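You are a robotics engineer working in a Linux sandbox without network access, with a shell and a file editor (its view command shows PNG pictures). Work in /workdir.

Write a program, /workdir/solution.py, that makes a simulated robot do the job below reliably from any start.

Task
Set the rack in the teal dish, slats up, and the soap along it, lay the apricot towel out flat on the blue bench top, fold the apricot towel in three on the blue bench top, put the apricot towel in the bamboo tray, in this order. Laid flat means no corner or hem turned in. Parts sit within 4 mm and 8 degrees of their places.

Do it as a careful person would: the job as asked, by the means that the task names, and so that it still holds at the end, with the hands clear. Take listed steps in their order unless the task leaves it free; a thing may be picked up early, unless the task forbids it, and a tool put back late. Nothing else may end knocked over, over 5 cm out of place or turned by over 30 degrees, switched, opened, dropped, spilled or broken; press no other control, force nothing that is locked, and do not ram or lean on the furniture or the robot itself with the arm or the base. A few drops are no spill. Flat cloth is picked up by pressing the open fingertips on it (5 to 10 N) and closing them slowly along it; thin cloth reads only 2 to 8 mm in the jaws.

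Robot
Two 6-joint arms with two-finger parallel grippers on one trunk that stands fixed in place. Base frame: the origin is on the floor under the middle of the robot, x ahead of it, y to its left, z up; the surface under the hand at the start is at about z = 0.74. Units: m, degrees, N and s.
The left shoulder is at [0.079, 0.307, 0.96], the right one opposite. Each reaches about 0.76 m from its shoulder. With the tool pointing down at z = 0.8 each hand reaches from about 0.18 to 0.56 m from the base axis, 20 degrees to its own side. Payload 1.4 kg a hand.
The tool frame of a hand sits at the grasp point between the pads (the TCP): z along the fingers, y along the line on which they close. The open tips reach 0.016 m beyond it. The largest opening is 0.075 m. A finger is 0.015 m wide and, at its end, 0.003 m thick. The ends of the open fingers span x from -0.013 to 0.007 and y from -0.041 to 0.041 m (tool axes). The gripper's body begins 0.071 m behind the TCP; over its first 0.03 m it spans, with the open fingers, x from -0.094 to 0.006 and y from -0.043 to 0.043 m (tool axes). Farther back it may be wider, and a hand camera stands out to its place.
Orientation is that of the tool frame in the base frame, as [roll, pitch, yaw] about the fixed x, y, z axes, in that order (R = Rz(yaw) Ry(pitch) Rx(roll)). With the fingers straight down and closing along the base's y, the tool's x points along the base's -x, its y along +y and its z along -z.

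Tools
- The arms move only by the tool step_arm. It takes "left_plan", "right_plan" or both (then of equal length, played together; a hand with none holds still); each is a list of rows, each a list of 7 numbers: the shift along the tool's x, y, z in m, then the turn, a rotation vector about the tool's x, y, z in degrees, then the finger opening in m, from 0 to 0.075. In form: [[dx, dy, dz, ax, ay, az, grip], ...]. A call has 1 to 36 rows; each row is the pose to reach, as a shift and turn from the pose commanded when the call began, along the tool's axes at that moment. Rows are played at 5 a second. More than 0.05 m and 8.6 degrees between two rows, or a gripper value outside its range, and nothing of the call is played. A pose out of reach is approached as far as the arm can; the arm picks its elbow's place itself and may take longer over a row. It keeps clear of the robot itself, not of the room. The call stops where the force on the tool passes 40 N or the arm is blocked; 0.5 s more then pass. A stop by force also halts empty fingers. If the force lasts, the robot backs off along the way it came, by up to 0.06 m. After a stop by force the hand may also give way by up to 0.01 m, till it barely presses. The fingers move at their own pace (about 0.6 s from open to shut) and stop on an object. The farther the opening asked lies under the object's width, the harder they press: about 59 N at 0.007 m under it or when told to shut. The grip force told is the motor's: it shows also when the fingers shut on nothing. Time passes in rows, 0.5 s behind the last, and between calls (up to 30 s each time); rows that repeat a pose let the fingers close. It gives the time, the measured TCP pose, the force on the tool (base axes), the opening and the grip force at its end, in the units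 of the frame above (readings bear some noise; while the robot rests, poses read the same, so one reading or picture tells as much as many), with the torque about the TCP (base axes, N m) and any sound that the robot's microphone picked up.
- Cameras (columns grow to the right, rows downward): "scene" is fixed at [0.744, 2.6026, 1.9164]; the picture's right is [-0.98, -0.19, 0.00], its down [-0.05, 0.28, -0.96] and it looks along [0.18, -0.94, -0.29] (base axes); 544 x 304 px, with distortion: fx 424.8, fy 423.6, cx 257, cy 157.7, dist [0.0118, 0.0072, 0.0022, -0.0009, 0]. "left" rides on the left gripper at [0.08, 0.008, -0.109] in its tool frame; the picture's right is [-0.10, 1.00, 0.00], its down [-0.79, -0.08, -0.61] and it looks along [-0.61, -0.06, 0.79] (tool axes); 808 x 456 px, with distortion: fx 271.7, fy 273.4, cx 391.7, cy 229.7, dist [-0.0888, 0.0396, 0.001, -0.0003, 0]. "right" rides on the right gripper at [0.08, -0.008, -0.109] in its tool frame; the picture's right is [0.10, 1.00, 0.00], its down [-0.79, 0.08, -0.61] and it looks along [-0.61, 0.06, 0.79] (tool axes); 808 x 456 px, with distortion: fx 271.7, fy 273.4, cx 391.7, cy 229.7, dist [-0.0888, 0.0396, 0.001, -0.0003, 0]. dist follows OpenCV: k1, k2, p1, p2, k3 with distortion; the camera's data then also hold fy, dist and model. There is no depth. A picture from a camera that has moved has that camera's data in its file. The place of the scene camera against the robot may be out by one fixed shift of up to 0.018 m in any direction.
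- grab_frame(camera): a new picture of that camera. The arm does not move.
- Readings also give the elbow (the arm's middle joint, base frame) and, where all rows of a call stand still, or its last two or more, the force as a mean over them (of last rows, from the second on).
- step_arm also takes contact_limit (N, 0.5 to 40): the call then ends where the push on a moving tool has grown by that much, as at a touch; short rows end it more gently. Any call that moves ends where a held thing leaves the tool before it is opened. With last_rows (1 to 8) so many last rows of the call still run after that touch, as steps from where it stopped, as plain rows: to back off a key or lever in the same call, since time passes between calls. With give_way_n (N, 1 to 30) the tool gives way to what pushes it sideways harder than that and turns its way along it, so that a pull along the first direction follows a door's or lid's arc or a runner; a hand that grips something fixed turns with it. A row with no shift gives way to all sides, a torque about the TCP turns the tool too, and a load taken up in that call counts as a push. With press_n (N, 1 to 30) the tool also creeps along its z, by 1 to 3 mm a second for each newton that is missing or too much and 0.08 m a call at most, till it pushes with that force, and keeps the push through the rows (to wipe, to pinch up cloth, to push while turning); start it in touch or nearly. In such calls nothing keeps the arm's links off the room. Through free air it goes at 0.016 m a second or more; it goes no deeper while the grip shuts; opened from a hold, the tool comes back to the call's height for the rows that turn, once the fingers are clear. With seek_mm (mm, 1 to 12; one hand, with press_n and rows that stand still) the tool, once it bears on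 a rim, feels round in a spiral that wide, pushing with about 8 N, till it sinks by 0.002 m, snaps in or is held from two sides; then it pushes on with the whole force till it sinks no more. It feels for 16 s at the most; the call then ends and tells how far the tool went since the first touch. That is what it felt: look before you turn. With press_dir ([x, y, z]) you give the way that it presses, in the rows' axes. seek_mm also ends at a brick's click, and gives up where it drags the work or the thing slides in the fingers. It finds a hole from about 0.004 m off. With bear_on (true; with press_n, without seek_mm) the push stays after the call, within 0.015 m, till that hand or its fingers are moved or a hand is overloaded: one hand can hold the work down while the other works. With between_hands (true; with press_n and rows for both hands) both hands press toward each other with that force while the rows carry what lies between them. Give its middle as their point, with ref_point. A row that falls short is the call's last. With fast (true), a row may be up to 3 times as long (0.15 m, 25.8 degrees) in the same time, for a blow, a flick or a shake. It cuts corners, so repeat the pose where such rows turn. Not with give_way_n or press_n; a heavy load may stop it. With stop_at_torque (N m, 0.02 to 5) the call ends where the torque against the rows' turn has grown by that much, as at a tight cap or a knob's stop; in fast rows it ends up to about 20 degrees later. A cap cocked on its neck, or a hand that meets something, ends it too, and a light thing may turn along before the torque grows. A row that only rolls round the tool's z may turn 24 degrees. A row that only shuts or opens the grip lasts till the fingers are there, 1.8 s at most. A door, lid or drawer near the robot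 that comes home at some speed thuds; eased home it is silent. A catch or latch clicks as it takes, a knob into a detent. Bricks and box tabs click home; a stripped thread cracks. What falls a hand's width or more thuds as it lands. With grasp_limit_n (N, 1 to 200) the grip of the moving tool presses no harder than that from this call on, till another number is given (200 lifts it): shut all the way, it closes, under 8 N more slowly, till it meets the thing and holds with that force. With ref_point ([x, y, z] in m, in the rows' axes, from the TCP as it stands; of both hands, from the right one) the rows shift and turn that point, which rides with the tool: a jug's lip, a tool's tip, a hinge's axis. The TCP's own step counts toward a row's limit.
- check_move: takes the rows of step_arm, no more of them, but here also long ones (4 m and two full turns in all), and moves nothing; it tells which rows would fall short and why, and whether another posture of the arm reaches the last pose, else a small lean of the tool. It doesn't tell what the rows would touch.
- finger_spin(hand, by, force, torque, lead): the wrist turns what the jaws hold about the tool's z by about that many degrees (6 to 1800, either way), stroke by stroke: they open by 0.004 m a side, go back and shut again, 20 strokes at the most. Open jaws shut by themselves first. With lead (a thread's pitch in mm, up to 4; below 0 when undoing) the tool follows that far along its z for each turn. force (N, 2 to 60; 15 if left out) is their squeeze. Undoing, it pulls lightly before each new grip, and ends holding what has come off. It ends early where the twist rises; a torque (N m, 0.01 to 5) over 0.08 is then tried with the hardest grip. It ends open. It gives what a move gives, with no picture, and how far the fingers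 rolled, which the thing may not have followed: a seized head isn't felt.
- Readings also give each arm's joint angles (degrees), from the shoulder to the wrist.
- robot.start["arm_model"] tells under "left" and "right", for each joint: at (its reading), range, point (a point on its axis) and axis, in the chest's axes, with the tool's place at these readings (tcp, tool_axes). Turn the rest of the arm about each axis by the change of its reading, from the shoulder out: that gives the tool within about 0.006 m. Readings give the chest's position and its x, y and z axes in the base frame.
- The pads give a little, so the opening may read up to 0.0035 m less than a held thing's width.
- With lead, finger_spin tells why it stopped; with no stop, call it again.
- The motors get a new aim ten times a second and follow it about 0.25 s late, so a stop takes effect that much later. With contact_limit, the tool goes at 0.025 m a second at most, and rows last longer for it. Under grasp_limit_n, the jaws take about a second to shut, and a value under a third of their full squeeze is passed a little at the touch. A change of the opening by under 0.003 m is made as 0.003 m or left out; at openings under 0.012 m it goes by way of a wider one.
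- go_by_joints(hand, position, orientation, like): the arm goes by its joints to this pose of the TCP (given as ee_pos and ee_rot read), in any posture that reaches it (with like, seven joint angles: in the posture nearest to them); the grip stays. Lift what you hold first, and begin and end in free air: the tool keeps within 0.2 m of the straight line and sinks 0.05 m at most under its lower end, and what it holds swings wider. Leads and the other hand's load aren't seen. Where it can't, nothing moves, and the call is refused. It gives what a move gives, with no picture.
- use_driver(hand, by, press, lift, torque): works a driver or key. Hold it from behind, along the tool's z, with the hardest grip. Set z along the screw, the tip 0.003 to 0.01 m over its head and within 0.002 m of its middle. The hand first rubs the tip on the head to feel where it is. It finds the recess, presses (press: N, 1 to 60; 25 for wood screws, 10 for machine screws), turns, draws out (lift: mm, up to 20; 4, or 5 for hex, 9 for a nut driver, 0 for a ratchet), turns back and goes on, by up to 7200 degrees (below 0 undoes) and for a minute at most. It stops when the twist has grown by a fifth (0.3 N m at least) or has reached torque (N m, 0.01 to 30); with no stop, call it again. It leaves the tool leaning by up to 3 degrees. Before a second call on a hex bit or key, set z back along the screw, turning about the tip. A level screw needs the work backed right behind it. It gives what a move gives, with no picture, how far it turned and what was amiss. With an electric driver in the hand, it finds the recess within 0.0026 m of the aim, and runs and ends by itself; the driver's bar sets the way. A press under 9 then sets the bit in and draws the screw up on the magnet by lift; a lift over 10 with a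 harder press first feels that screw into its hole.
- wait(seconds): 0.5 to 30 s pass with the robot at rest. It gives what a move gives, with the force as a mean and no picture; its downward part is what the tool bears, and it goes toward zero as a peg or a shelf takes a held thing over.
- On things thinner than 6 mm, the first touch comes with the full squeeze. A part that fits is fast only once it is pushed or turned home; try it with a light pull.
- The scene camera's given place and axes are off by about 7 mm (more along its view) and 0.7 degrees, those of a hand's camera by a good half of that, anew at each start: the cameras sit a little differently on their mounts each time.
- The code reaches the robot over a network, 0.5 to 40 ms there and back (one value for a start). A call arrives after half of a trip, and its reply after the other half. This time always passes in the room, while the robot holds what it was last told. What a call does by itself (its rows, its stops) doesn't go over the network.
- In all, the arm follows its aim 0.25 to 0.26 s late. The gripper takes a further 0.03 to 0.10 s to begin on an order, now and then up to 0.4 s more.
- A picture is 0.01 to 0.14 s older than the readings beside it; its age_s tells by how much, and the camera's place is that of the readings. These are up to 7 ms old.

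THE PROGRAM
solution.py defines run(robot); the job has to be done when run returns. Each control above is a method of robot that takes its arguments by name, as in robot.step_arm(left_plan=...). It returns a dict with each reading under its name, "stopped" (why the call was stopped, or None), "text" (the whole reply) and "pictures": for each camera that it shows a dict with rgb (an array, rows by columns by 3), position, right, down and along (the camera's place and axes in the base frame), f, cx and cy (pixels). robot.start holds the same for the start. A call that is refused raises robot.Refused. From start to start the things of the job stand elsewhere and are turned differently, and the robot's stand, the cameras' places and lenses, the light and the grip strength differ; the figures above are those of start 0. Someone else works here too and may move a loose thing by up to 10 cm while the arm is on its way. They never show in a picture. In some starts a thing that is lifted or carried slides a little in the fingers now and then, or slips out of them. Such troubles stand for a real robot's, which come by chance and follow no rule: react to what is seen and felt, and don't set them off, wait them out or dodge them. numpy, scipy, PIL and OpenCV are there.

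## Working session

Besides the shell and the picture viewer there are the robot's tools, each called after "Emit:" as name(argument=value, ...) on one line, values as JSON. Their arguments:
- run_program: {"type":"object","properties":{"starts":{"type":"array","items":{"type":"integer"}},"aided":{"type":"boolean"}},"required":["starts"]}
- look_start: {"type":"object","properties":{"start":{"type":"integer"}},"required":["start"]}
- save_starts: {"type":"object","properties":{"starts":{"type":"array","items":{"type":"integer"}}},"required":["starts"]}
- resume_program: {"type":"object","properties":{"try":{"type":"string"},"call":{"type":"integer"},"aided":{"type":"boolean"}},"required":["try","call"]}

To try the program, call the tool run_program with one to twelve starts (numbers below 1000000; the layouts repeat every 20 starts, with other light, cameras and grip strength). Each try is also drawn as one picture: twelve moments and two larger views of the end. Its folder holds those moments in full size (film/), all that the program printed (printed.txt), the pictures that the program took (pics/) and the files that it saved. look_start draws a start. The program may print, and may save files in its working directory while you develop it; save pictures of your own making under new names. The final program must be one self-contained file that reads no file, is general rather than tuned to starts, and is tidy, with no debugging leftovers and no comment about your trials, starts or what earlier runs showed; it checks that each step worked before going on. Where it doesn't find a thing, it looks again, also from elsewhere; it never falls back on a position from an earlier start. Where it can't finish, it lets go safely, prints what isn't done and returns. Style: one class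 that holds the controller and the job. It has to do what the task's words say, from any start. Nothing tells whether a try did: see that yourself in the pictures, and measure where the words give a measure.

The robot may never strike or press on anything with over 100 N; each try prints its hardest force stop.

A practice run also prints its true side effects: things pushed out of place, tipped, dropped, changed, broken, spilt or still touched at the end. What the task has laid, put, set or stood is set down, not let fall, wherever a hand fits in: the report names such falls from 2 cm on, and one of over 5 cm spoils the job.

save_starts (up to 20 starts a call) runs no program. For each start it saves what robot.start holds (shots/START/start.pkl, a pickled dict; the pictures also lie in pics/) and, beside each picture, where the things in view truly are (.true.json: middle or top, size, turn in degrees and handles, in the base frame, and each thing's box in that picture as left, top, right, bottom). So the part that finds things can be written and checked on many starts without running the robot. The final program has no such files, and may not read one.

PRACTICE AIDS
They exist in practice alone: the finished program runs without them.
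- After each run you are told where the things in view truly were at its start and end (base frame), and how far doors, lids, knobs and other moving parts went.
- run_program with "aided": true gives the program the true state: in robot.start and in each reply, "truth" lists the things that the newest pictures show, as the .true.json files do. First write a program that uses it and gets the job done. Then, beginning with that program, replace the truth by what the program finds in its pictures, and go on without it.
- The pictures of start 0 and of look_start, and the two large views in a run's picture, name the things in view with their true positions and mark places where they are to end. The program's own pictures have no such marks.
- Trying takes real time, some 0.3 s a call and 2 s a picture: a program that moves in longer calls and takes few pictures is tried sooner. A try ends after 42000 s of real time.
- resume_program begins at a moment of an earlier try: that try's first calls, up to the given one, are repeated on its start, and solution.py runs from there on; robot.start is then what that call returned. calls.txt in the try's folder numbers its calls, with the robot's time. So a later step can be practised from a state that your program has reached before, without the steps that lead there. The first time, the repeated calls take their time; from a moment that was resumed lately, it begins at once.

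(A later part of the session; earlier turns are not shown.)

```bash
cd /workdir/dev; cat part0_head.py part1_motion.py
```

```text
"""Soap dish and guest towel job for a robot with two soft arms and hand cameras.

The arms' readings are some degrees and millimetres off, so every picture is also used to
refine a model of each arm and its camera against the bench's edges and the things on it.
All poses in the job are true poses in the base frame; the model turns them into readings.
"""
from types import SimpleNamespace

import cv2
import numpy as np
from scipy.linalg import block_diag
from scipy.spatial.transform import Rotation

HANDS = ("left", "right")
SIDE = {"left": 1, "right": -1}
OTHER = {"left": "right", "right": "left"}

# The robot (m, degrees).
SHOULDER = {hand: np.array([0.06, 0.3 * SIDE[hand], 0.96]) for hand in HANDS}
UPPER_ARM, FOREARM, WRIST_DROP, SHOULDER_OUT = 0.264, (0.245, 0.06), 0.074, 0.02
WRIST_TO_TCP = np.array([-0.044, 0.0, -0.1663])
JOINT_LOW = np.array([-148.0, -88.0, 2.0, -88.0, 2.0, -118.0])
JOINT_HIGH = np.array([173.0, 118.0, 175.0, 88.0, 178.0, 118.0])
FRICTION = np.array([0.26, 0.72, 0.35, 0.2, 0.42, 0.31])  # how far each joint trails its aim
FULL_STRETCH = 0.512
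DOWN = np.diag([-1.0, 1.0, -1.0])
TIP = np.array([-0.002, 0.0, 0.016])  # middle of the fingertips in the tool frame
CAMERA_BODY = np.array([0.087, 0.0, -0.118])
OPEN = 0.075

# The things: length, width, height (m).
TOP = 0.74
SIZE = {"bench": (0.69, 1.186, 0.036), "dish": (0.104, 0.064, 0.016), "rack": (0.09, 0.05, 0.022),
        "soap": (0.07, 0.044, 0.024), "tray": (0.329, 0.209, 0.02), "basket": (0.2, 0.2, 0.035)}
TOWEL = (0.45, 0.26)
CELL = 0.002  # the grain of charts of the bench
STANDING = {"dish": 0.052, "tray": 0.02, "basket": 0.036}  # heights of what the towel has to keep off
HANG = {hand: np.array([0.52, 0.03 * SIDE[hand]]) for hand in HANDS}  # where each hand lets the towel hang
HANG_HEIGHT = 0.635
SIDEWAYS = {hand: -98.0 * SIDE[hand] for hand in HANDS}  # the roll at which cloth leaves the jaws toward the other hand
GRASP_HEIGHT, CARRY_HEIGHT = 0.0135, 0.042  # fingertips over a part's underside; a carried part over the bench
SEAT = {"rack": 0.004, "soap": 0.026}  # height of each part's underside when it is in its place

# What is estimated: for each arm six joint offsets (degrees), the camera's shift (mm) and turn
# (degrees) on its mount, its lens scale (%) and centre (px); for each thing x, y (mm) and turn.
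SLOT = {"left": slice(0, 15), "right": slice(15, 30), "bench": slice(30, 33), "dish": slice(33, 36),
        "tray": slice(36, 39), "rack": slice(39, 42), "soap": slice(42, 45), "basket": slice(45, 48)}
SLOTS = 48
ARM_SPREAD = [0.9, 0.9, 0.9, 2.4, 1.5, 1.3, 2.8, 2.8, 2.8, 0.3, 0.3, 0.3, 1.2, 2.0, 2.0]
EDGE_NOISE = {"bench": 8.0, "tray": 8.0, "basket": 12.0, "dish": 3.5, "rack": 3.5, "soap": 3.5}  # px
JOINT_PLAY = np.array([0.2, 0.2, 0.2, 0.45, 0.5, 0.45])


def rot(axis, degrees):
    """Rotation matrix about the base's x (0), y (1) or z (2)."""
    c, s = np.cos(np.radians(degrees)), np.sin(np.radians(degrees))
    i, j = (axis + 1) % 3, (axis + 2) % 3
    m = np.eye(3)
    m[i, i], m[i, j], m[j, i], m[j, j] = c, -s, s, c
    return m


def turn(vector):
    """Rotation matrix of a rotation vector in degrees."""
    return cv2.Rodrigues(np.radians(np.asarray(vector, float)))[0]


def turn_of(matrix):
    """Rotation vector in degrees of a rotation matrix."""
    return Rotation.from_matrix(matrix).as_rotvec(degrees=True)


def unit(v):
    return np.asarray(v, float) / (np.linalg.norm(v) + 1e-12)


def heading(v):
    return float(np.degrees(np.arctan2(v[1], v[0])))


def wrap(degrees, period=360.0):
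    return (degrees + period / 2) % period - period / 2


def at(point, height):
    """The point's x and y at a height over the bench top."""
    return np.array([point[0], point[1], TOP + height])


def facing(yaw, tilt=0.0, toward=None):
    """Tool orientation: camera looking along yaw, fingers leaning by tilt toward a heading."""
    toward = yaw if toward is None else toward
    return rot(2, toward) @ rot(1, -tilt) @ rot(2, yaw - toward) @ DOWN


def rounded(length, width, radius, z):
    """Points round a rectangle with rounded corners."""
    a = np.radians(np.arange(4)[:, None] * 90 + np.arange(0, 91, 30))
    x = np.array([[1], [-1], [-1], [1]]) * (length / 2 - radius) + radius * np.cos(a)
    y = np.array([[1], [1], [-1], [-1]]) * (width / 2 - radius) + radius * np.sin(a)
    return np.c_[x.ravel(), y.ravel(), np.full(x.size, z)]


def block(length, width, low, high):
    return np.array([[i * length / 2, j * width / 2, z] for i in (-1, 1) for j in (-1, 1) for z in (low, high)])


# Points that span each thing's outline, from the middle of its underside (the bench: of its top).
SHAPE = {
    "bench": block(*SIZE["bench"][:2], -SIZE["bench"][2], 0.0),
    "dish": np.vstack([rounded(0.1041, 0.0641, 0.01, 0.014), rounded(0.1019, 0.0606, 0.0085, 0.0034)]),
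    "rack": np.vstack([block(0.0892, 0.0496, 0.017, 0.022), block(0.077, 0.042, 0.0, 0.017)]),
    "soap": np.vstack([rounded(0.0696 - 2 * k, 0.0438 - 2 * k, 0.0074 - k, z) for k, dz in
                       ((0.0, 0.007), (0.001, 0.0035), (0.0035, 0.001), (0.0065, 0.0)) for z in (dz, 0.024 - dz)]),
    "basket": np.vstack([rounded(0.2, 0.2, 0.016, z) for z in (0.0, 0.035)]),
    "tray": np.vstack([rounded(0.329, 0.209, 0.012, 0.02), rounded(0.321, 0.201, 0.012, 0.0)]),
}


class BenchJob:
    """The controller, the vision and the job."""
    ROUNDS, FOLD, END, TURN = 24, [(0.14, 0.3, 0.16, 0.115)], (0.012, 9, 0.06, 0.004), "U"

    def __init__(self, robot):
        self.robot = robot
        self.reading = dict(robot.start)
        self.grip = {hand: OPEN for hand in HANDS}
        self.mount = {}
        for hand in HANDS:
            picture = robot.start["pictures"][hand]
            place, axes = self.read_pose(hand)
            self.mount[hand] = (axes.T @ (picture["position"] - place), axes.T @ self.picture_axes(picture))
        self.state = np.zeros(SLOTS)
        self.covariance = np.diag(np.r_[ARM_SPREAD, ARM_SPREAD, [100.0, 100.0, 0.1], [300.0, 300.0, 90.0] * 5] ** 2)
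        self.play = {hand: np.zeros(6) for hand in HANDS}
        self.lead = {hand: np.zeros(6) for hand in HANDS}
        self.bench_colour = {}
        self.found, self.tips_known = set(), set()
        self.on_bench = {"dish", "tray", "basket", "rack", "soap"}
        self.rack_offset = np.zeros(3)
        self.hold = dict.fromkeys(HANDS)  # the towel "anywhere", or a corner that was taken "hanging" or lying "flat"
        self.grip_turn = dict.fromkeys(HANDS, 0.0)
        self.done = []

    # ------------------------------------------------------------------ kinematics

    @staticmethod
    def forward(hand, q):
        """TCP pose at six joint angles."""
        axes = rot(2, -SIDE[hand] * q[0])
        place = SHOULDER[hand] + axes[:, 0] * SHOULDER_OUT
        for angle, link in ((q[1], (0, 0, UPPER_ARM)), (q[2] - 90, (FOREARM[0], 0, FOREARM[1])),
                            (q[3] - 90, (0, 0, -WRIST_DROP))):
            axes = axes @ rot(1, angle)
            place = place + axes @ link
        axes = axes @ rot(0, SIDE[hand] * (q[4] - 90)) @ rot(2, SIDE[hand] * q[5])
        return place + axes @ WRIST_TO_TCP, axes @ DOWN

    @staticmethod
    def inverse(hand, place, axes):
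        """Joint angles for a TCP pose, and how far the arm is stretched for it."""
        wrist = place - axes @ DOWN @ WRIST_TO_TCP - SHOULDER[hand]
        swing = heading(wrist)
        local = rot(2, -swing) @ axes @ DOWN
        pitch = np.arctan2(local[0, 2], local[2, 2])
        out = np.hypot(*wrist[:2]) - SHOULDER_OUT + WRIST_DROP * np.sin(pitch)
        up = wrist[2] + WRIST_DROP * np.cos(pitch)
        stretch, forearm = np.hypot(out, up), np.hypot(*FOREARM)
        bend = np.arccos(np.clip((stretch ** 2 - UPPER_ARM ** 2 - forearm ** 2) / (2 * UPPER_ARM * forearm), -1, 1))
        q2 = np.arctan2(out, up) - np.arctan2(forearm * np.sin(bend), UPPER_ARM + forearm * np.cos(bend))
        q3 = bend + np.arctan2(FOREARM[1], FOREARM[0])
        q5 = np.pi / 2 - SIDE[hand] * np.arcsin(np.clip(local[1, 2], -1, 1))
        q6 = SIDE[hand] * np.arctan2(local[1, 0], local[1, 1])
        return np.r_[-SIDE[hand] * swing, np.degrees([q2, q3, pitch - q2 - q3 + np.pi, q5, q6])], stretch

    def slack(self, hand, place, axes, joints=6):
        """How much room the arm has left at a pose, in degrees or mm; below 0 it is out of reach."""
        q, stretch = self.inverse(hand, place, axes)
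        q = q - self.offsets(hand)
        return min(*np.minimum(q - JOINT_LOW, JOINT_HIGH - q)[:joints], (FULL_STRETCH - stretch) * 1000)

    def offsets(self, hand):
        return self.state[SLOT[hand]][:6] + self.play[hand]

    def read_pose(self, hand):
        axes = Rotation.from_euler("xyz", self.reading[hand + "_ee_rot"], degrees=True).as_matrix()
        return np.array(self.reading[hand + "_ee_pos"], float), axes

    def joints(self, hand):
        return self.inverse(hand, *self.read_pose(hand))[0]

    def pose(self, hand):
        """Where the TCP truly is."""
        return self.forward(hand, self.joints(hand) + self.offsets(hand))

    def tip(self, hand):
        place, axes = self.pose(hand)
        return place + axes @ TIP

    def width(self, hand):
        return self.reading[hand + "_gripper_width"]

    # ------------------------------------------------------------------ motion

    def step(self, **arguments):
        reply = self.robot.step_arm(**arguments)
        self.reading.update(reply)
        return reply["stopped"]

    def between(self, hand, start, end, count):
        """Poses from start to end: in a straight line where the arm can follow that, else by its joints."""
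        parts = np.arange(1, count + 1) / count
        line = [start[0] + (end[0] - start[0]) * t for t in parts]
        change = turn_of(end[1] @ start[1].T)
        q0, q1 = self.inverse(hand, *start)[0], self.inverse(hand, *end)[0]
        by_joints = [self.forward(hand, q0 + (q1 - q0) * t) for t in parts]
        least = min(0.0, self.slack(hand, *start), self.slack(hand, *end)) - 1.0
        for way in ([(p, turn(change * t) @ start[1]) for p, t in zip(line, parts)],
                    [(p, pose[1]) for p, pose in zip(line, by_joints)]):
            if all(self.slack(hand, *pose) >= least for pose in way):
                return way
        return by_joints

    def follow(self, ways, pace=0.04, hold=0, **options):
        """Move hands together through equally many (place, axes, opening) each; None keeps a value."""
        last = {hand: self.pose(hand) for hand in ways}
        rows = {hand: [] for hand in ways}
        for goals in zip(*ways.values()):
            ends = {hand: (last[hand][0] if g[0] is None else np.asarray(g[0], float),
                           last[hand][1] if g[1] is None else g[1]) for hand, g in zip(ways, goals)}
            count = 1
            while True:
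                legs = {hand: [last[hand]] + self.between(hand, last[hand], ends[hand], count) for hand in ways}
                excess = max(self.stride(a, b, pace, 7.5) for leg in legs.values() for a, b in zip(leg, leg[1:]))
                if excess <= 1.0 or count > 100:
                    break
                count = max(count + 1, int(np.ceil(count * excess)))
            for hand, goal in zip(ways, goals):
                opening = self.grip[hand] if goal[2] is None else goal[2]
                rows[hand] += [(*pose, opening) for pose in legs[hand][1:]]
                self.grip[hand] = opening
            last = ends
        return self.play_rows({hand: rows[hand] + rows[hand][-1:] * hold for hand in ways}, **options)

    @staticmethod
    def stride(a, b, length, angle):
        """The step between two poses, as a share of the greatest one allowed."""
        return max(np.linalg.norm(b[0] - a[0]) / length, np.linalg.norm(turn_of(b[1] @ a[1].T)) / angle)

    def play_rows(self, rows, **options):
        """Send rows of true poses, with each joint's aim ahead of the joint by what its friction holds back."""
        aims, limits = {}, np.array([0.0495, 8.5]) * (3 if options.get("fast") else 1)
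        for hand in rows:
            before, lead = self.joints(hand), self.lead[hand]
            aims[hand] = [(before + lead, rows[hand][0][2])]
            for place, axes, opening in rows[hand]:
                q = self.inverse(hand, place, axes)[0] - self.offsets(hand)
                lead = np.clip(lead + 12 * (q - before), -FRICTION, FRICTION)
                aims[hand].append((q + lead, opening))
                before = q
        i = 1
        while i < len(next(iter(aims.values()))):
            if all(self.stride(self.forward(hand, aim[i - 1][0]), self.forward(hand, aim[i][0]), *limits) <= 1
                   for hand, aim in aims.items()):
                i += 1
            else:
                for aim in aims.values():
                    aim.insert(i, ((aim[i - 1][0] + aim[i][0]) / 2, aim[i][1]))
        for first in range(0, i - 1, 36):
            plans = {}
            for hand, aim in aims.items():
                p0, r0 = self.forward(hand, aim[first][0])
                poses = [(*self.forward(hand, q), opening) for q, opening in aim[first + 1:first + 37]]
                plans[hand + "_plan"] = [[float(v) for v in (*(r0.T @ (p - p0)), *turn_of(r0.T @ r), opening)]
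                                         for p, r, opening in poses]
            stopped = self.step(**plans, **options)
            if any(np.linalg.norm(self.forward(hand, aim[:first + 37][-1][0])[0] - self.read_pose(hand)[0]) > 0.04
                   for hand, aim in aims.items()):
                stopped = stopped or "fell short"
            for hand, aim in aims.items():
                lead = aim[:first + 37][-1][0] - self.joints(hand)
                self.lead[hand] = np.zeros(6) if stopped else np.clip(lead, -FRICTION, FRICTION)
            if stopped:
                return stopped
        return None

    def move(self, hand, place=None, axes=None, opening=None, **options):
        return self.follow({hand: [(place, axes, opening)]}, **options)

    def settle(self, hand, place, axes, within=0.001, tries=4):
        """Work a hand up to a pose against the joints' friction; its height may be off by twice as much."""
        for attempt in range(tries + 1):
            now = self.pose(hand)
            if np.linalg.norm((now[0] - place) * [1, 1, 0.5]) < within and self.stride(now, (now[0], axes), 1, 1.2) < 1:
                return True
            if attempt < tries:
                self.move(hand, place, axes, pace=0.012)
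        return False

    def set_grip(self, hands, opening, rows=2, **options):
        for hand in hands:
            self.grip[hand] = opening
        return self.step(**{hand + "_plan": [[0.0] * 6 + [float(opening)]] * rows for hand in hands}, **options)

    def rise(self, hands, height):
        """Lift hands straight up until their tips are at least that high over the bench."""
        ways = {}
        for hand in hands:
            lack = TOP + height - self.tip(hand)[2]
            if lack > 0.005:
                ways[hand] = [(self.pose(hand)[0] + [0, 0, lack], None, None)]
        if ways:
            self.follow(ways)

    @staticmethod
    def rest_pose(hand):
        return np.array([0.27, 0.4 * SIDE[hand], 0.98]), facing(0.0)
```

Emit:
run_program(starts=[120,121,122,123,144,145,146,147,168,169,170,171], aided=true)

```text
start 120: the program ran to its end; ended at 385 s after 215 calls; force stops 0; side effects: apricot towel is still touched; picture: runs/021_start120/film.png
truly, at the start (base frame, m): teal soap dish middle [0.384, -0.089, 0.748], turned 101.0 degrees; slatted soap rack middle [0.335, -0.215, 0.751], turned -17.0 degrees; lavender guest soap middle [0.389, 0.048, 0.752], turned -44.0 degrees; apricot towel middle [0.417, -0.379, 0.76], its own corners [[0.327, -0.283, 0.769], [0.322, -0.463, 0.747], [0.497, -0.479, 0.782], [0.511, -0.289, 0.747]], 31% lying open; blue bench top top [0.628, 0.07, 0.74], turned -90.0 degrees; guest tray top [0.472, 0.482, 0.745], turned -92.0 degrees; towel basket middle [0.419, -0.38, 0.757], turned -92.0 degrees
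truly, at the end (base frame, m): teal soap dish middle [0.384, -0.089, 0.748], turned 101.0 degrees; slatted soap rack middle [0.335, -0.215, 0.751], turned -17.0 degrees; lavender guest soap middle [0.389, 0.048, 0.752], turned -44.0 degrees; apricot towel middle [0.581, 0.063, 0.937], its own corners [[0.572, 0.006, 1.01], [0.552, -0.012, 0.922], [0.656, 0.138, 0.743], [0.563, 0.105, 0.777]], 18% lying open; guest tray top [0.472, 0.482, 0.745], turned -92.0 degrees; flush valve board middle [0.638, 0.07, 0.548], turned -90.0 degrees; bamboo tray middle [0.472, 0.482, 0.75], turned -92.0 degrees
time
[]
215 w 0.0054 0.0022 sim 384.7 real 4184

start 121: the program ran to its end; ended at 333 s after 169 calls; force stops 0; side effects: apricot towel is still touched; picture: runs/021_start121/film.png
truly, at the start (base frame, m): teal soap dish middle [0.316, -0.018, 0.748], turned 171.0 degrees; slatted soap rack middle [0.295, -0.155, 0.751], turned -178.0 degrees; lavender guest soap middle [0.297, 0.134, 0.752], turned -1.0 degrees; apricot towel middle [0.466, -0.281, 0.76], its own corners [[0.366, -0.196, 0.769], [0.382, -0.375, 0.747], [0.558, -0.37, 0.782], [0.549, -0.18, 0.747]], 31% lying open; blue bench top top [0.578, 0.17, 0.74], turned -90.0 degrees; guest tray top [0.433, 0.551, 0.745], turned -94.0 degrees; towel basket middle [0.468, -0.281, 0.757], turned -85.0 degrees
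truly, at the end (base frame, m): teal soap dish middle [0.316, -0.018, 0.748], turned 171.0 degrees; slatted soap rack middle [0.295, -0.155, 0.751], turned -178.0 degrees; lavender guest soap middle [0.297, 0.134, 0.752], turned -1.0 degrees; apricot towel middle [0.594, 0.117, 0.751], its own corners [[0.616, -0.146, 0.754], [0.57, -0.037, 0.747], [0.633, 0.369, 0.759], [0.489, 0.256, 0.759]], 44% lying open; blue bench top top [0.578, 0.17, 0.74], turned -90.0 degrees; guest tray top [0.433, 0.551, 0.745], turned -94.0 degrees; towel basket middle [0.469, -0.281, 0.757], turned -85.0 degrees; bamboo tray middle [0.433, 0.551, 0.75], turned -94.0 degrees
time
[]
169 w 0.0033 0.075 sim 332.6 real 3204

start 122: the program ran to its end; ended at 321 s after 173 calls; force stops 0; side effects: none; picture: runs/021_start122/film.png
truly, at the start (base frame, m): teal soap dish middle [0.275, -0.086, 0.748], turned -85.0 degrees; slatted soap rack middle [0.271, -0.209, 0.751], turned -92.0 degrees; lavender guest soap middle [0.29, 0.054, 0.752], turned 110.0 degrees; apricot towel middle [0.328, -0.382, 0.76], its own corners [[0.225, -0.3, 0.769], [0.247, -0.479, 0.747], [0.423, -0.468, 0.782], [0.408, -0.279, 0.747]], 31% lying open; blue bench top top [0.528, 0.07, 0.74], turned -90.0 degrees; guest tray top [0.37, 0.478, 0.745], turned -85.0 degrees; towel basket middle [0.33, -0.382, 0.757], turned -83.0 degrees
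truly, at the end (base frame, m): teal soap dish middle [0.275, -0.086, 0.748], turned -85.0 degrees; slatted soap rack middle [0.271, -0.209, 0.751], turned -92.0 degrees; lavender guest soap middle [0.29, 0.054, 0.752], turned 110.0 degrees; apricot towel middle [0.601, 0.019, 0.757], its own corners [[0.607, -0.218, 0.743], [0.543, -0.092, 0.75], [0.626, 0.014, 0.771], [0.491, 0.187, 0.758]], 34% lying open; blue bench top top [0.528, 0.07, 0.74], turned -90.0 degrees; towel basket middle [0.33, -0.382, 0.757], turned -83.0 degrees; bamboo tray middle [0.37, 0.478, 0.75], turned -85.0 degrees; small red t-shirt middle [0.718, 0.508, 0.774], its own corners (two of the hem, then the upper outer ends) [[0.729, 0.476, 0.752], [0.736, 0.502, 0.745], [0.805, 0.566, 0.745], [0.618, 0.482, 0.746]], the middle of its top edge [0.701, 0.552, 0.746], 22% lying open; dry washing basket middle [0.716, 0.508, 0.765], turned -90.0 degrees
time
[]
173 w 0.0749 0.0749 sim 321.1 real 3222

start 123: the program ran to its end; ended at 383 s after 209 calls; force stops 0; side effects: apricot towel is still touched; picture: runs/021_start123/film.png
truly, at the start (base frame, m): teal soap dish middle [0.348, -0.039, 0.748], turned 94.0 degrees; slatted soap rack middle [0.32, -0.168, 0.751], turned -91.0 degrees; lavender guest soap middle [0.328, 0.106, 0.752], turned 91.0 degrees; apricot towel middle [0.43, -0.345, 0.76], its own corners [[0.351, -0.239, 0.769], [0.327, -0.418, 0.747], [0.5, -0.452, 0.782], [0.533, -0.265, 0.747]], 31% lying open; blue bench top top [0.578, 0.12, 0.74], turned -90.0 degrees; guest tray top [0.423, 0.463, 0.745], turned -94.0 degrees; towel basket middle [0.432, -0.345, 0.757], turned -98.0 degrees; bamboo tray middle [0.423, 0.463, 0.75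], turned -94.0 degrees
truly, at the end (base frame, m): teal soap dish middle [0.348, -0.039, 0.748], turned 94.0 degrees; slatted soap rack middle [0.32, -0.168, 0.751], turned -91.0 degrees; lavender guest soap middle [0.328, 0.106, 0.752], turned 91.0 degrees; apricot towel middle [0.606, 0.011, 0.751], its own corners [[0.637, -0.256, 0.756], [0.488, -0.129, 0.763], [0.637, 0.264, 0.751], [0.552, 0.146, 0.745]], 44% lying open; blue bench top top [0.578, 0.12, 0.74], turned -90.0 degrees; guest tray top [0.423, 0.463, 0.745], turned -94.0 degrees; towel basket middle [0.432, -0.345, 0.757], turned -98.0 degrees; bamboo tray middle [0.423, 0.463, 0.75], turned -94.0 degrees
time
['flat']
209 w 0.0751 0.0048 sim 383.0 real 3487

start 144: the program ran to its end; ended at 360 s after 183 calls; force stops 0; side effects: apricot towel is still touched; picture: runs/021_start144/film.png
truly, at the start (base frame, m): teal soap dish middle [0.328, -0.144, 0.748], turned 9.0 degrees; slatted soap rack middle [0.308, -0.255, 0.751], turned -71.0 degrees; lavender guest soap middle [0.298, -0.041, 0.752], turned 63.0 degrees; apricot towel middle [0.363, -0.432, 0.76], its own corners [[0.274, -0.334, 0.769], [0.268, -0.514, 0.747], [0.443, -0.531, 0.782], [0.458, -0.342, 0.747]], 31% lying open; blue bench top top [0.578, 0.02, 0.74], turned -90.0 degrees; guest tray top [0.419, 0.404, 0.745], turned -95.0 degrees; bamboo tray middle [0.419, 0.404, 0.75], turned -95.0 degrees; towel basket middle [0.365, -0.432, 0.757], turned -92.0 degrees
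truly, at the end (base frame, m): teal soap dish middle [0.328, -0.144, 0.748], turned 9.0 degrees; slatted soap rack middle [0.308, -0.255, 0.751], turned -71.0 degrees; lavender guest soap middle [0.298, -0.041, 0.752], turned 63.0 degrees; apricot towel middle [0.609, 0.025, 0.755], its own corners [[0.591, -0.236, 0.743], [0.486, -0.104, 0.743], [0.65, 0.261, 0.822], [0.511, 0.124, 0.751]], 47% lying open; blue bench top top [0.578, 0.02, 0.74], turned -90.0 degrees; guest tray top [0.419, 0.404, 0.745], turned -95.0 degrees; bamboo tray middle [0.419, 0.404, 0.75], turned -95.0 degrees; small red t-shirt middle [0.77, 0.479, 0.774], its own corners (two of the hem, then the upper outer ends) [[0.781, 0.447, 0.752], [0.788, 0.473, 0.745], [0.857, 0.536, 0.745], [0.67, 0.454, 0.746]], the middle of its top edge [0.754, 0.523, 0.746], 22% lying open; dry washing basket middle [0.769, 0.479, 0.765], turned -91.0 degrees; towel basket middle [0.365, -0.432, 0.757], turned -92.0 degrees
time
[]
183 w 0.0044 0.075 sim 359.7 real 3542

start 145: the program ran to its end; ended at 364 s after 196 calls; force stops 0; side effects: apricot towel is still touched; picture: runs/021_start145/film.png
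truly, at the start (base frame, m): teal soap dish middle [0.446, 0.018, 0.748], turned -78.0 degrees; slatted soap rack middle [0.386, -0.11, 0.751], turned -95.0 degrees; lavender guest soap middle [0.418, 0.133, 0.752], turned -7.0 degrees; apricot towel middle [0.573, -0.253, 0.76], its own corners [[0.508, -0.139, 0.769], [0.462, -0.313, 0.747], [0.629, -0.368, 0.782], [0.685, -0.187, 0.747]], 31% lying open; blue bench top top [0.678, 0.17, 0.74], turned -90.0 degrees; guest tray top [0.529, 0.512, 0.745], turned -97.0 degrees; towel basket middle [0.575, -0.254, 0.757], turned -105.0 degrees; bamboo tray middle [0.529, 0.512, 0.75], turned -97.0 degrees
truly, at the end (base frame, m): teal soap dish middle [0.446, 0.018, 0.748], turned -78.0 degrees; slatted soap rack middle [0.386, -0.11, 0.751], turned -95.0 degrees; lavender guest soap middle [0.418, 0.133, 0.752], turned -7.0 degrees; apricot towel middle [0.665, 0.08, 0.921], its own corners [[0.59, -0.028, 0.809], [0.795, 0.004, 0.753], [0.661, 0.07, 0.96], [0.651, 0.167, 1.123]], 17% lying open; blue bench top top [0.678, 0.17, 0.74], turned -90.0 degrees; guest tray top [0.529, 0.512, 0.745], turned -97.0 degrees; towel basket middle [0.575, -0.254, 0.757], turned -105.0 degrees
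time
[]
196 w 0.0029 0.0042 sim 364.0 real 3350

start 146: the program ran to its end; ended at 347 s after 186 calls; force stops 0; side effects: apricot towel is still touched; picture: runs/021_start146/film.png
truly, at the start (base frame, m): teal soap dish middle [0.337, -0.116, 0.748], turned 12.0 degrees; slatted soap rack middle [0.307, -0.271, 0.751], turned -137.0 degrees; lavender guest soap middle [0.303, 0.044, 0.752], turned 62.0 degrees; apricot towel middle [0.512, -0.345, 0.76], its own corners [[0.381, -0.328, 0.769], [0.493, -0.47, 0.747], [0.637, -0.369, 0.782], [0.526, -0.215, 0.747]], 32% lying open; blue bench top top [0.578, 0.02, 0.74], turned -90.0 degrees; guest tray top [0.435, 0.388, 0.745], turned -89.0 degrees; towel basket middle [0.513, -0.344, 0.757], turned -52.0 degrees
truly, at the end (base frame, m): teal soap dish middle [0.337, -0.116, 0.748], turned 12.0 degrees; slatted soap rack middle [0.307, -0.271, 0.751], turned -137.0 degrees; lavender guest soap middle [0.303, 0.044, 0.752], turned 62.0 degrees; apricot towel middle [0.611, 0.068, 0.751], its own corners [[0.637, 0.334, 0.76], [0.478, 0.188, 0.76], [0.626, -0.179, 0.748], [0.574, -0.07, 0.743]], 44% lying open; blue bench top top [0.578, 0.02, 0.74], turned -90.0 degrees; guest tray top [0.435, 0.388, 0.745], turned -89.0 degrees; bamboo tray middle [0.435, 0.388, 0.75], turned -89.0 degrees; flush valve board middle [0.588, 0.02, 0.548], turned -90.0 degrees; towel basket middle [0.513, -0.344, 0.757], turned -52.0 degrees; dry washing basket middle [0.77, 0.462, 0.765], turned -91.0 degrees; small red t-shirt middle [0.772, 0.463, 0.774], its own corners (two of the hem, then the upper outer ends) [[0.783, 0.431, 0.752], [0.79, 0.457, 0.745], [0.859, 0.52, 0.745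], [0.671, 0.437, 0.746]], the middle of its top edge [0.755, 0.507, 0.746], 21% lying open
time
[]
186 w 0.005 0.0749 sim 346.9 real 3213

start 147: the program ran to its end; ended at 328 s after 183 calls; force stops 0; side effects: apricot towel is still touched; picture: runs/021_start147/film.png
truly, at the start (base frame, m): teal soap dish middle [0.423, -0.034, 0.748], turned -88.0 degrees; slatted soap rack middle [0.422, -0.153, 0.751], turned 151.0 degrees; lavender guest soap middle [0.438, 0.134, 0.752], turned 132.0 degrees; apricot towel middle [0.521, -0.329, 0.76], its own corners [[0.439, -0.226, 0.769], [0.42, -0.405, 0.747], [0.593, -0.435, 0.782], [0.622, -0.247, 0.747]], 31% lying open; blue bench top top [0.678, 0.12, 0.74], turned -90.0 degrees; guest tray top [0.542, 0.451, 0.745], turned -90.0 degrees; towel basket middle [0.523, -0.33, 0.757], turned -96.0 degrees
truly, at the end (base frame, m): teal soap dish middle [0.423, -0.034, 0.748], turned -88.0 degrees; slatted soap rack middle [0.422, -0.153, 0.751], turned 151.0 degrees; lavender guest soap middle [0.438, 0.134, 0.752], turned 132.0 degrees; apricot towel middle [0.679, 0.093, 0.75], its own corners [[0.616, -0.147, 0.8], [0.458, 0.0, 0.745], [0.761, 0.33, 0.748], [0.733, 0.256, 0.748]], 70% lying open; blue bench top top [0.678, 0.12, 0.74], turned -90.0 degrees; guest tray top [0.542, 0.451, 0.745], turned -90.0 degrees; towel basket middle [0.522, -0.333, 0.757], turned -96.0 degrees; bamboo tray middle [0.542, 0.451, 0.75], turned -90.0 degrees
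time
['flat']
183 w 0.0749 0.0036 sim 328.4 real 3184

start 168: the program ran to its end; ended at 321 s after 168 calls; force stops 0; side effects: apricot towel is still touched; picture: runs/021_start168/film.png
truly, at the start (base frame, m): teal soap dish middle [0.404, -0.127, 0.748], turned -80.0 degrees; slatted soap rack middle [0.401, -0.27, 0.751], turned -75.0 degrees; lavender guest soap middle [0.417, 0.038, 0.752], turned -66.0 degrees; apricot towel middle [0.505, -0.445, 0.76], its own corners [[0.408, -0.356, 0.769], [0.418, -0.536, 0.747], [0.594, -0.537, 0.782], [0.592, -0.347, 0.747]], 30% lying open; guest tray top [0.53, 0.359, 0.745], turned -86.0 degrees; bamboo tray middle [0.53, 0.359, 0.75], turned -86.0 degrees; towel basket middle [0.507, -0.445, 0.757], turned -87.0 degrees
truly, at the end (base frame, m): teal soap dish middle [0.404, -0.127, 0.748], turned -80.0 degrees; slatted soap rack middle [0.401, -0.27, 0.751], turned -75.0 degrees; lavender guest soap middle [0.417, 0.038, 0.752], turned -66.0 degrees; apricot towel middle [0.637, -0.001, 0.748], its own corners [[0.662, -0.261, 0.766], [0.564, -0.151, 0.743], [0.694, 0.254, 0.746], [0.534, 0.119, 0.763]], 56% lying open; blue bench top top [0.678, 0.02, 0.74], turned -90.0 degrees; guest tray top [0.53, 0.359, 0.745], turned -86.0 degrees; bamboo tray middle [0.53, 0.359, 0.75], turned -86.0 degrees; flush valve board middle [0.688, 0.02, 0.548], turned -90.0 degrees; towel basket middle [0.507, -0.445, 0.757], turned -87.0 degrees; tap board middle [0.688, 0.02, 0.358], turned -90.0 degrees
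time
[]
168 w 0.0047 0.0749 sim 321.2 real 3046

start 169: the program ran to its end; ended at 340 s after 183 calls; force stops 0; side effects: apricot towel is still touched; picture: runs/021_start169/film.png
truly, at the start (base frame, m): teal soap dish middle [0.348, -0.137, 0.748], turned -114.0 degrees; slatted soap rack middle [0.359, -0.252, 0.751], turned -176.0 degrees; lavender guest soap middle [0.352, 0.005, 0.752], turned 96.0 degrees; apricot towel middle [0.419, -0.434, 0.76], its own corners [[0.351, -0.321, 0.769], [0.31, -0.497, 0.747], [0.479, -0.547, 0.782], [0.529, -0.364, 0.747]], 31% lying open; blue bench top top [0.628, 0.02, 0.74], turned -90.0 degrees; guest tray top [0.474, 0.36, 0.745], turned -98.0 degrees; bamboo tray middle [0.474, 0.36, 0.75], turned -98.0 degrees; towel basket middle [0.421, -0.434, 0.757], turned -103.0 degrees
truly, at the end (base frame, m): teal soap dish middle [0.348, -0.137, 0.748], turned -114.0 degrees; slatted soap rack middle [0.359, -0.252, 0.751], turned -176.0 degrees; lavender guest soap middle [0.352, 0.005, 0.752], turned 96.0 degrees; apricot towel middle [0.583, -0.011, 0.744], its own corners [[0.447, -0.231, 0.751], [0.698, -0.235, 0.743], [0.703, 0.214, 0.743], [0.439, 0.195, 0.743]], 95% lying open; blue bench top top [0.628, 0.02, 0.74], turned -90.0 degrees; guest tray top [0.474, 0.36, 0.745], turned -98.0 degrees; towel basket middle [0.421, -0.434, 0.757], turned -103.0 degrees; bamboo tray middle [0.474, 0.36, 0.75], turned -98.0 degrees
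time
[]
183 w 0.0749 0.0061 sim 339.6 real 3382

start 170: the program ran to its end; ended at 340 s after 196 calls; force stops 0; side effects: apricot towel is still touched; picture: runs/021_start170/film.png
truly, at the start (base frame, m): teal soap dish middle [0.379, -0.026, 0.748], turned -168.0 degrees; slatted soap rack middle [0.371, -0.13, 0.751], turned -88.0 degrees; lavender guest soap middle [0.331, 0.102, 0.752], turned 20.0 degrees; apricot towel middle [0.414, -0.331, 0.76], its own corners [[0.314, -0.246, 0.769], [0.331, -0.426, 0.747], [0.506, -0.42, 0.782], [0.497, -0.23, 0.747]], 31% lying open; blue bench top top [0.628, 0.12, 0.74], turned -90.0 degrees; guest tray top [0.465, 0.474, 0.745], turned -88.0 degrees; towel basket middle [0.416, -0.331, 0.757], turned -85.0 degrees
truly, at the end (base frame, m): teal soap dish middle [0.379, -0.026, 0.748], turned -168.0 degrees; slatted soap rack middle [0.371, -0.13, 0.751], turned -88.0 degrees; lavender guest soap middle [0.331, 0.102, 0.752], turned 20.0 degrees; apricot towel middle [0.54, 0.144, 0.844], its own corners [[0.612, 0.015, 0.746], [0.595, 0.107, 0.749], [0.564, 0.22, 1.045], [0.594, 0.147, 0.804]], 21% lying open; blue bench top top [0.628, 0.12, 0.74], turned -90.0 degrees; guest tray top [0.465, 0.474, 0.745], turned -88.0 degrees; bamboo tray middle [0.465, 0.474, 0.75], turned -88.0 degrees; towel basket middle [0.416, -0.331, 0.757], turned -85.0 degrees
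time
[]
196 w 0.0026 0.0749 sim 340.2 real 3459

start 171: the program ran to its end; ended at 344 s after 189 calls; force stops 0; side effects: none; picture: runs/021_start171/film.png
truly, at the start (base frame, m): teal soap dish middle [0.431, 0.084, 0.748], turned 41.0 degrees; slatted soap rack middle [0.416, -0.059, 0.751], turned 56.0 degrees; lavender guest soap middle [0.392, 0.199, 0.752], turned 64.0 degrees; apricot towel middle [0.481, -0.249, 0.76], its own corners [[0.397, -0.148, 0.769], [0.382, -0.328, 0.747], [0.556, -0.353, 0.782], [0.58, -0.164, 0.747]], 31% lying open; blue bench top top [0.678, 0.22, 0.74], turned -90.0 degrees; guest tray top [0.532, 0.622, 0.745], turned -89.0 degrees; towel basket middle [0.483, -0.25, 0.757], turned -95.0 degrees
truly, at the end (base frame, m): teal soap dish middle [0.431, 0.084, 0.748], turned 41.0 degrees; slatted soap rack middle [0.416, -0.059, 0.751], turned 56.0 degrees; lavender guest soap middle [0.392, 0.199, 0.752], turned 64.0 degrees; apricot towel middle [0.71, 0.235, 0.748], its own corners [[0.52, 0.114, 0.743], [0.627, 0.0, 0.743], [0.917, 0.34, 0.743], [0.749, 0.462, 0.743]], 65% lying open; blue bench top top [0.678, 0.22, 0.74], turned -90.0 degrees; guest tray top [0.532, 0.622, 0.745], turned -89.0 degrees; towel basket middle [0.48, -0.26, 0.757], turned -96.0 degrees
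time
['flat']
189 w 0.0746 0.0502 sim 343.8 real 3033
```

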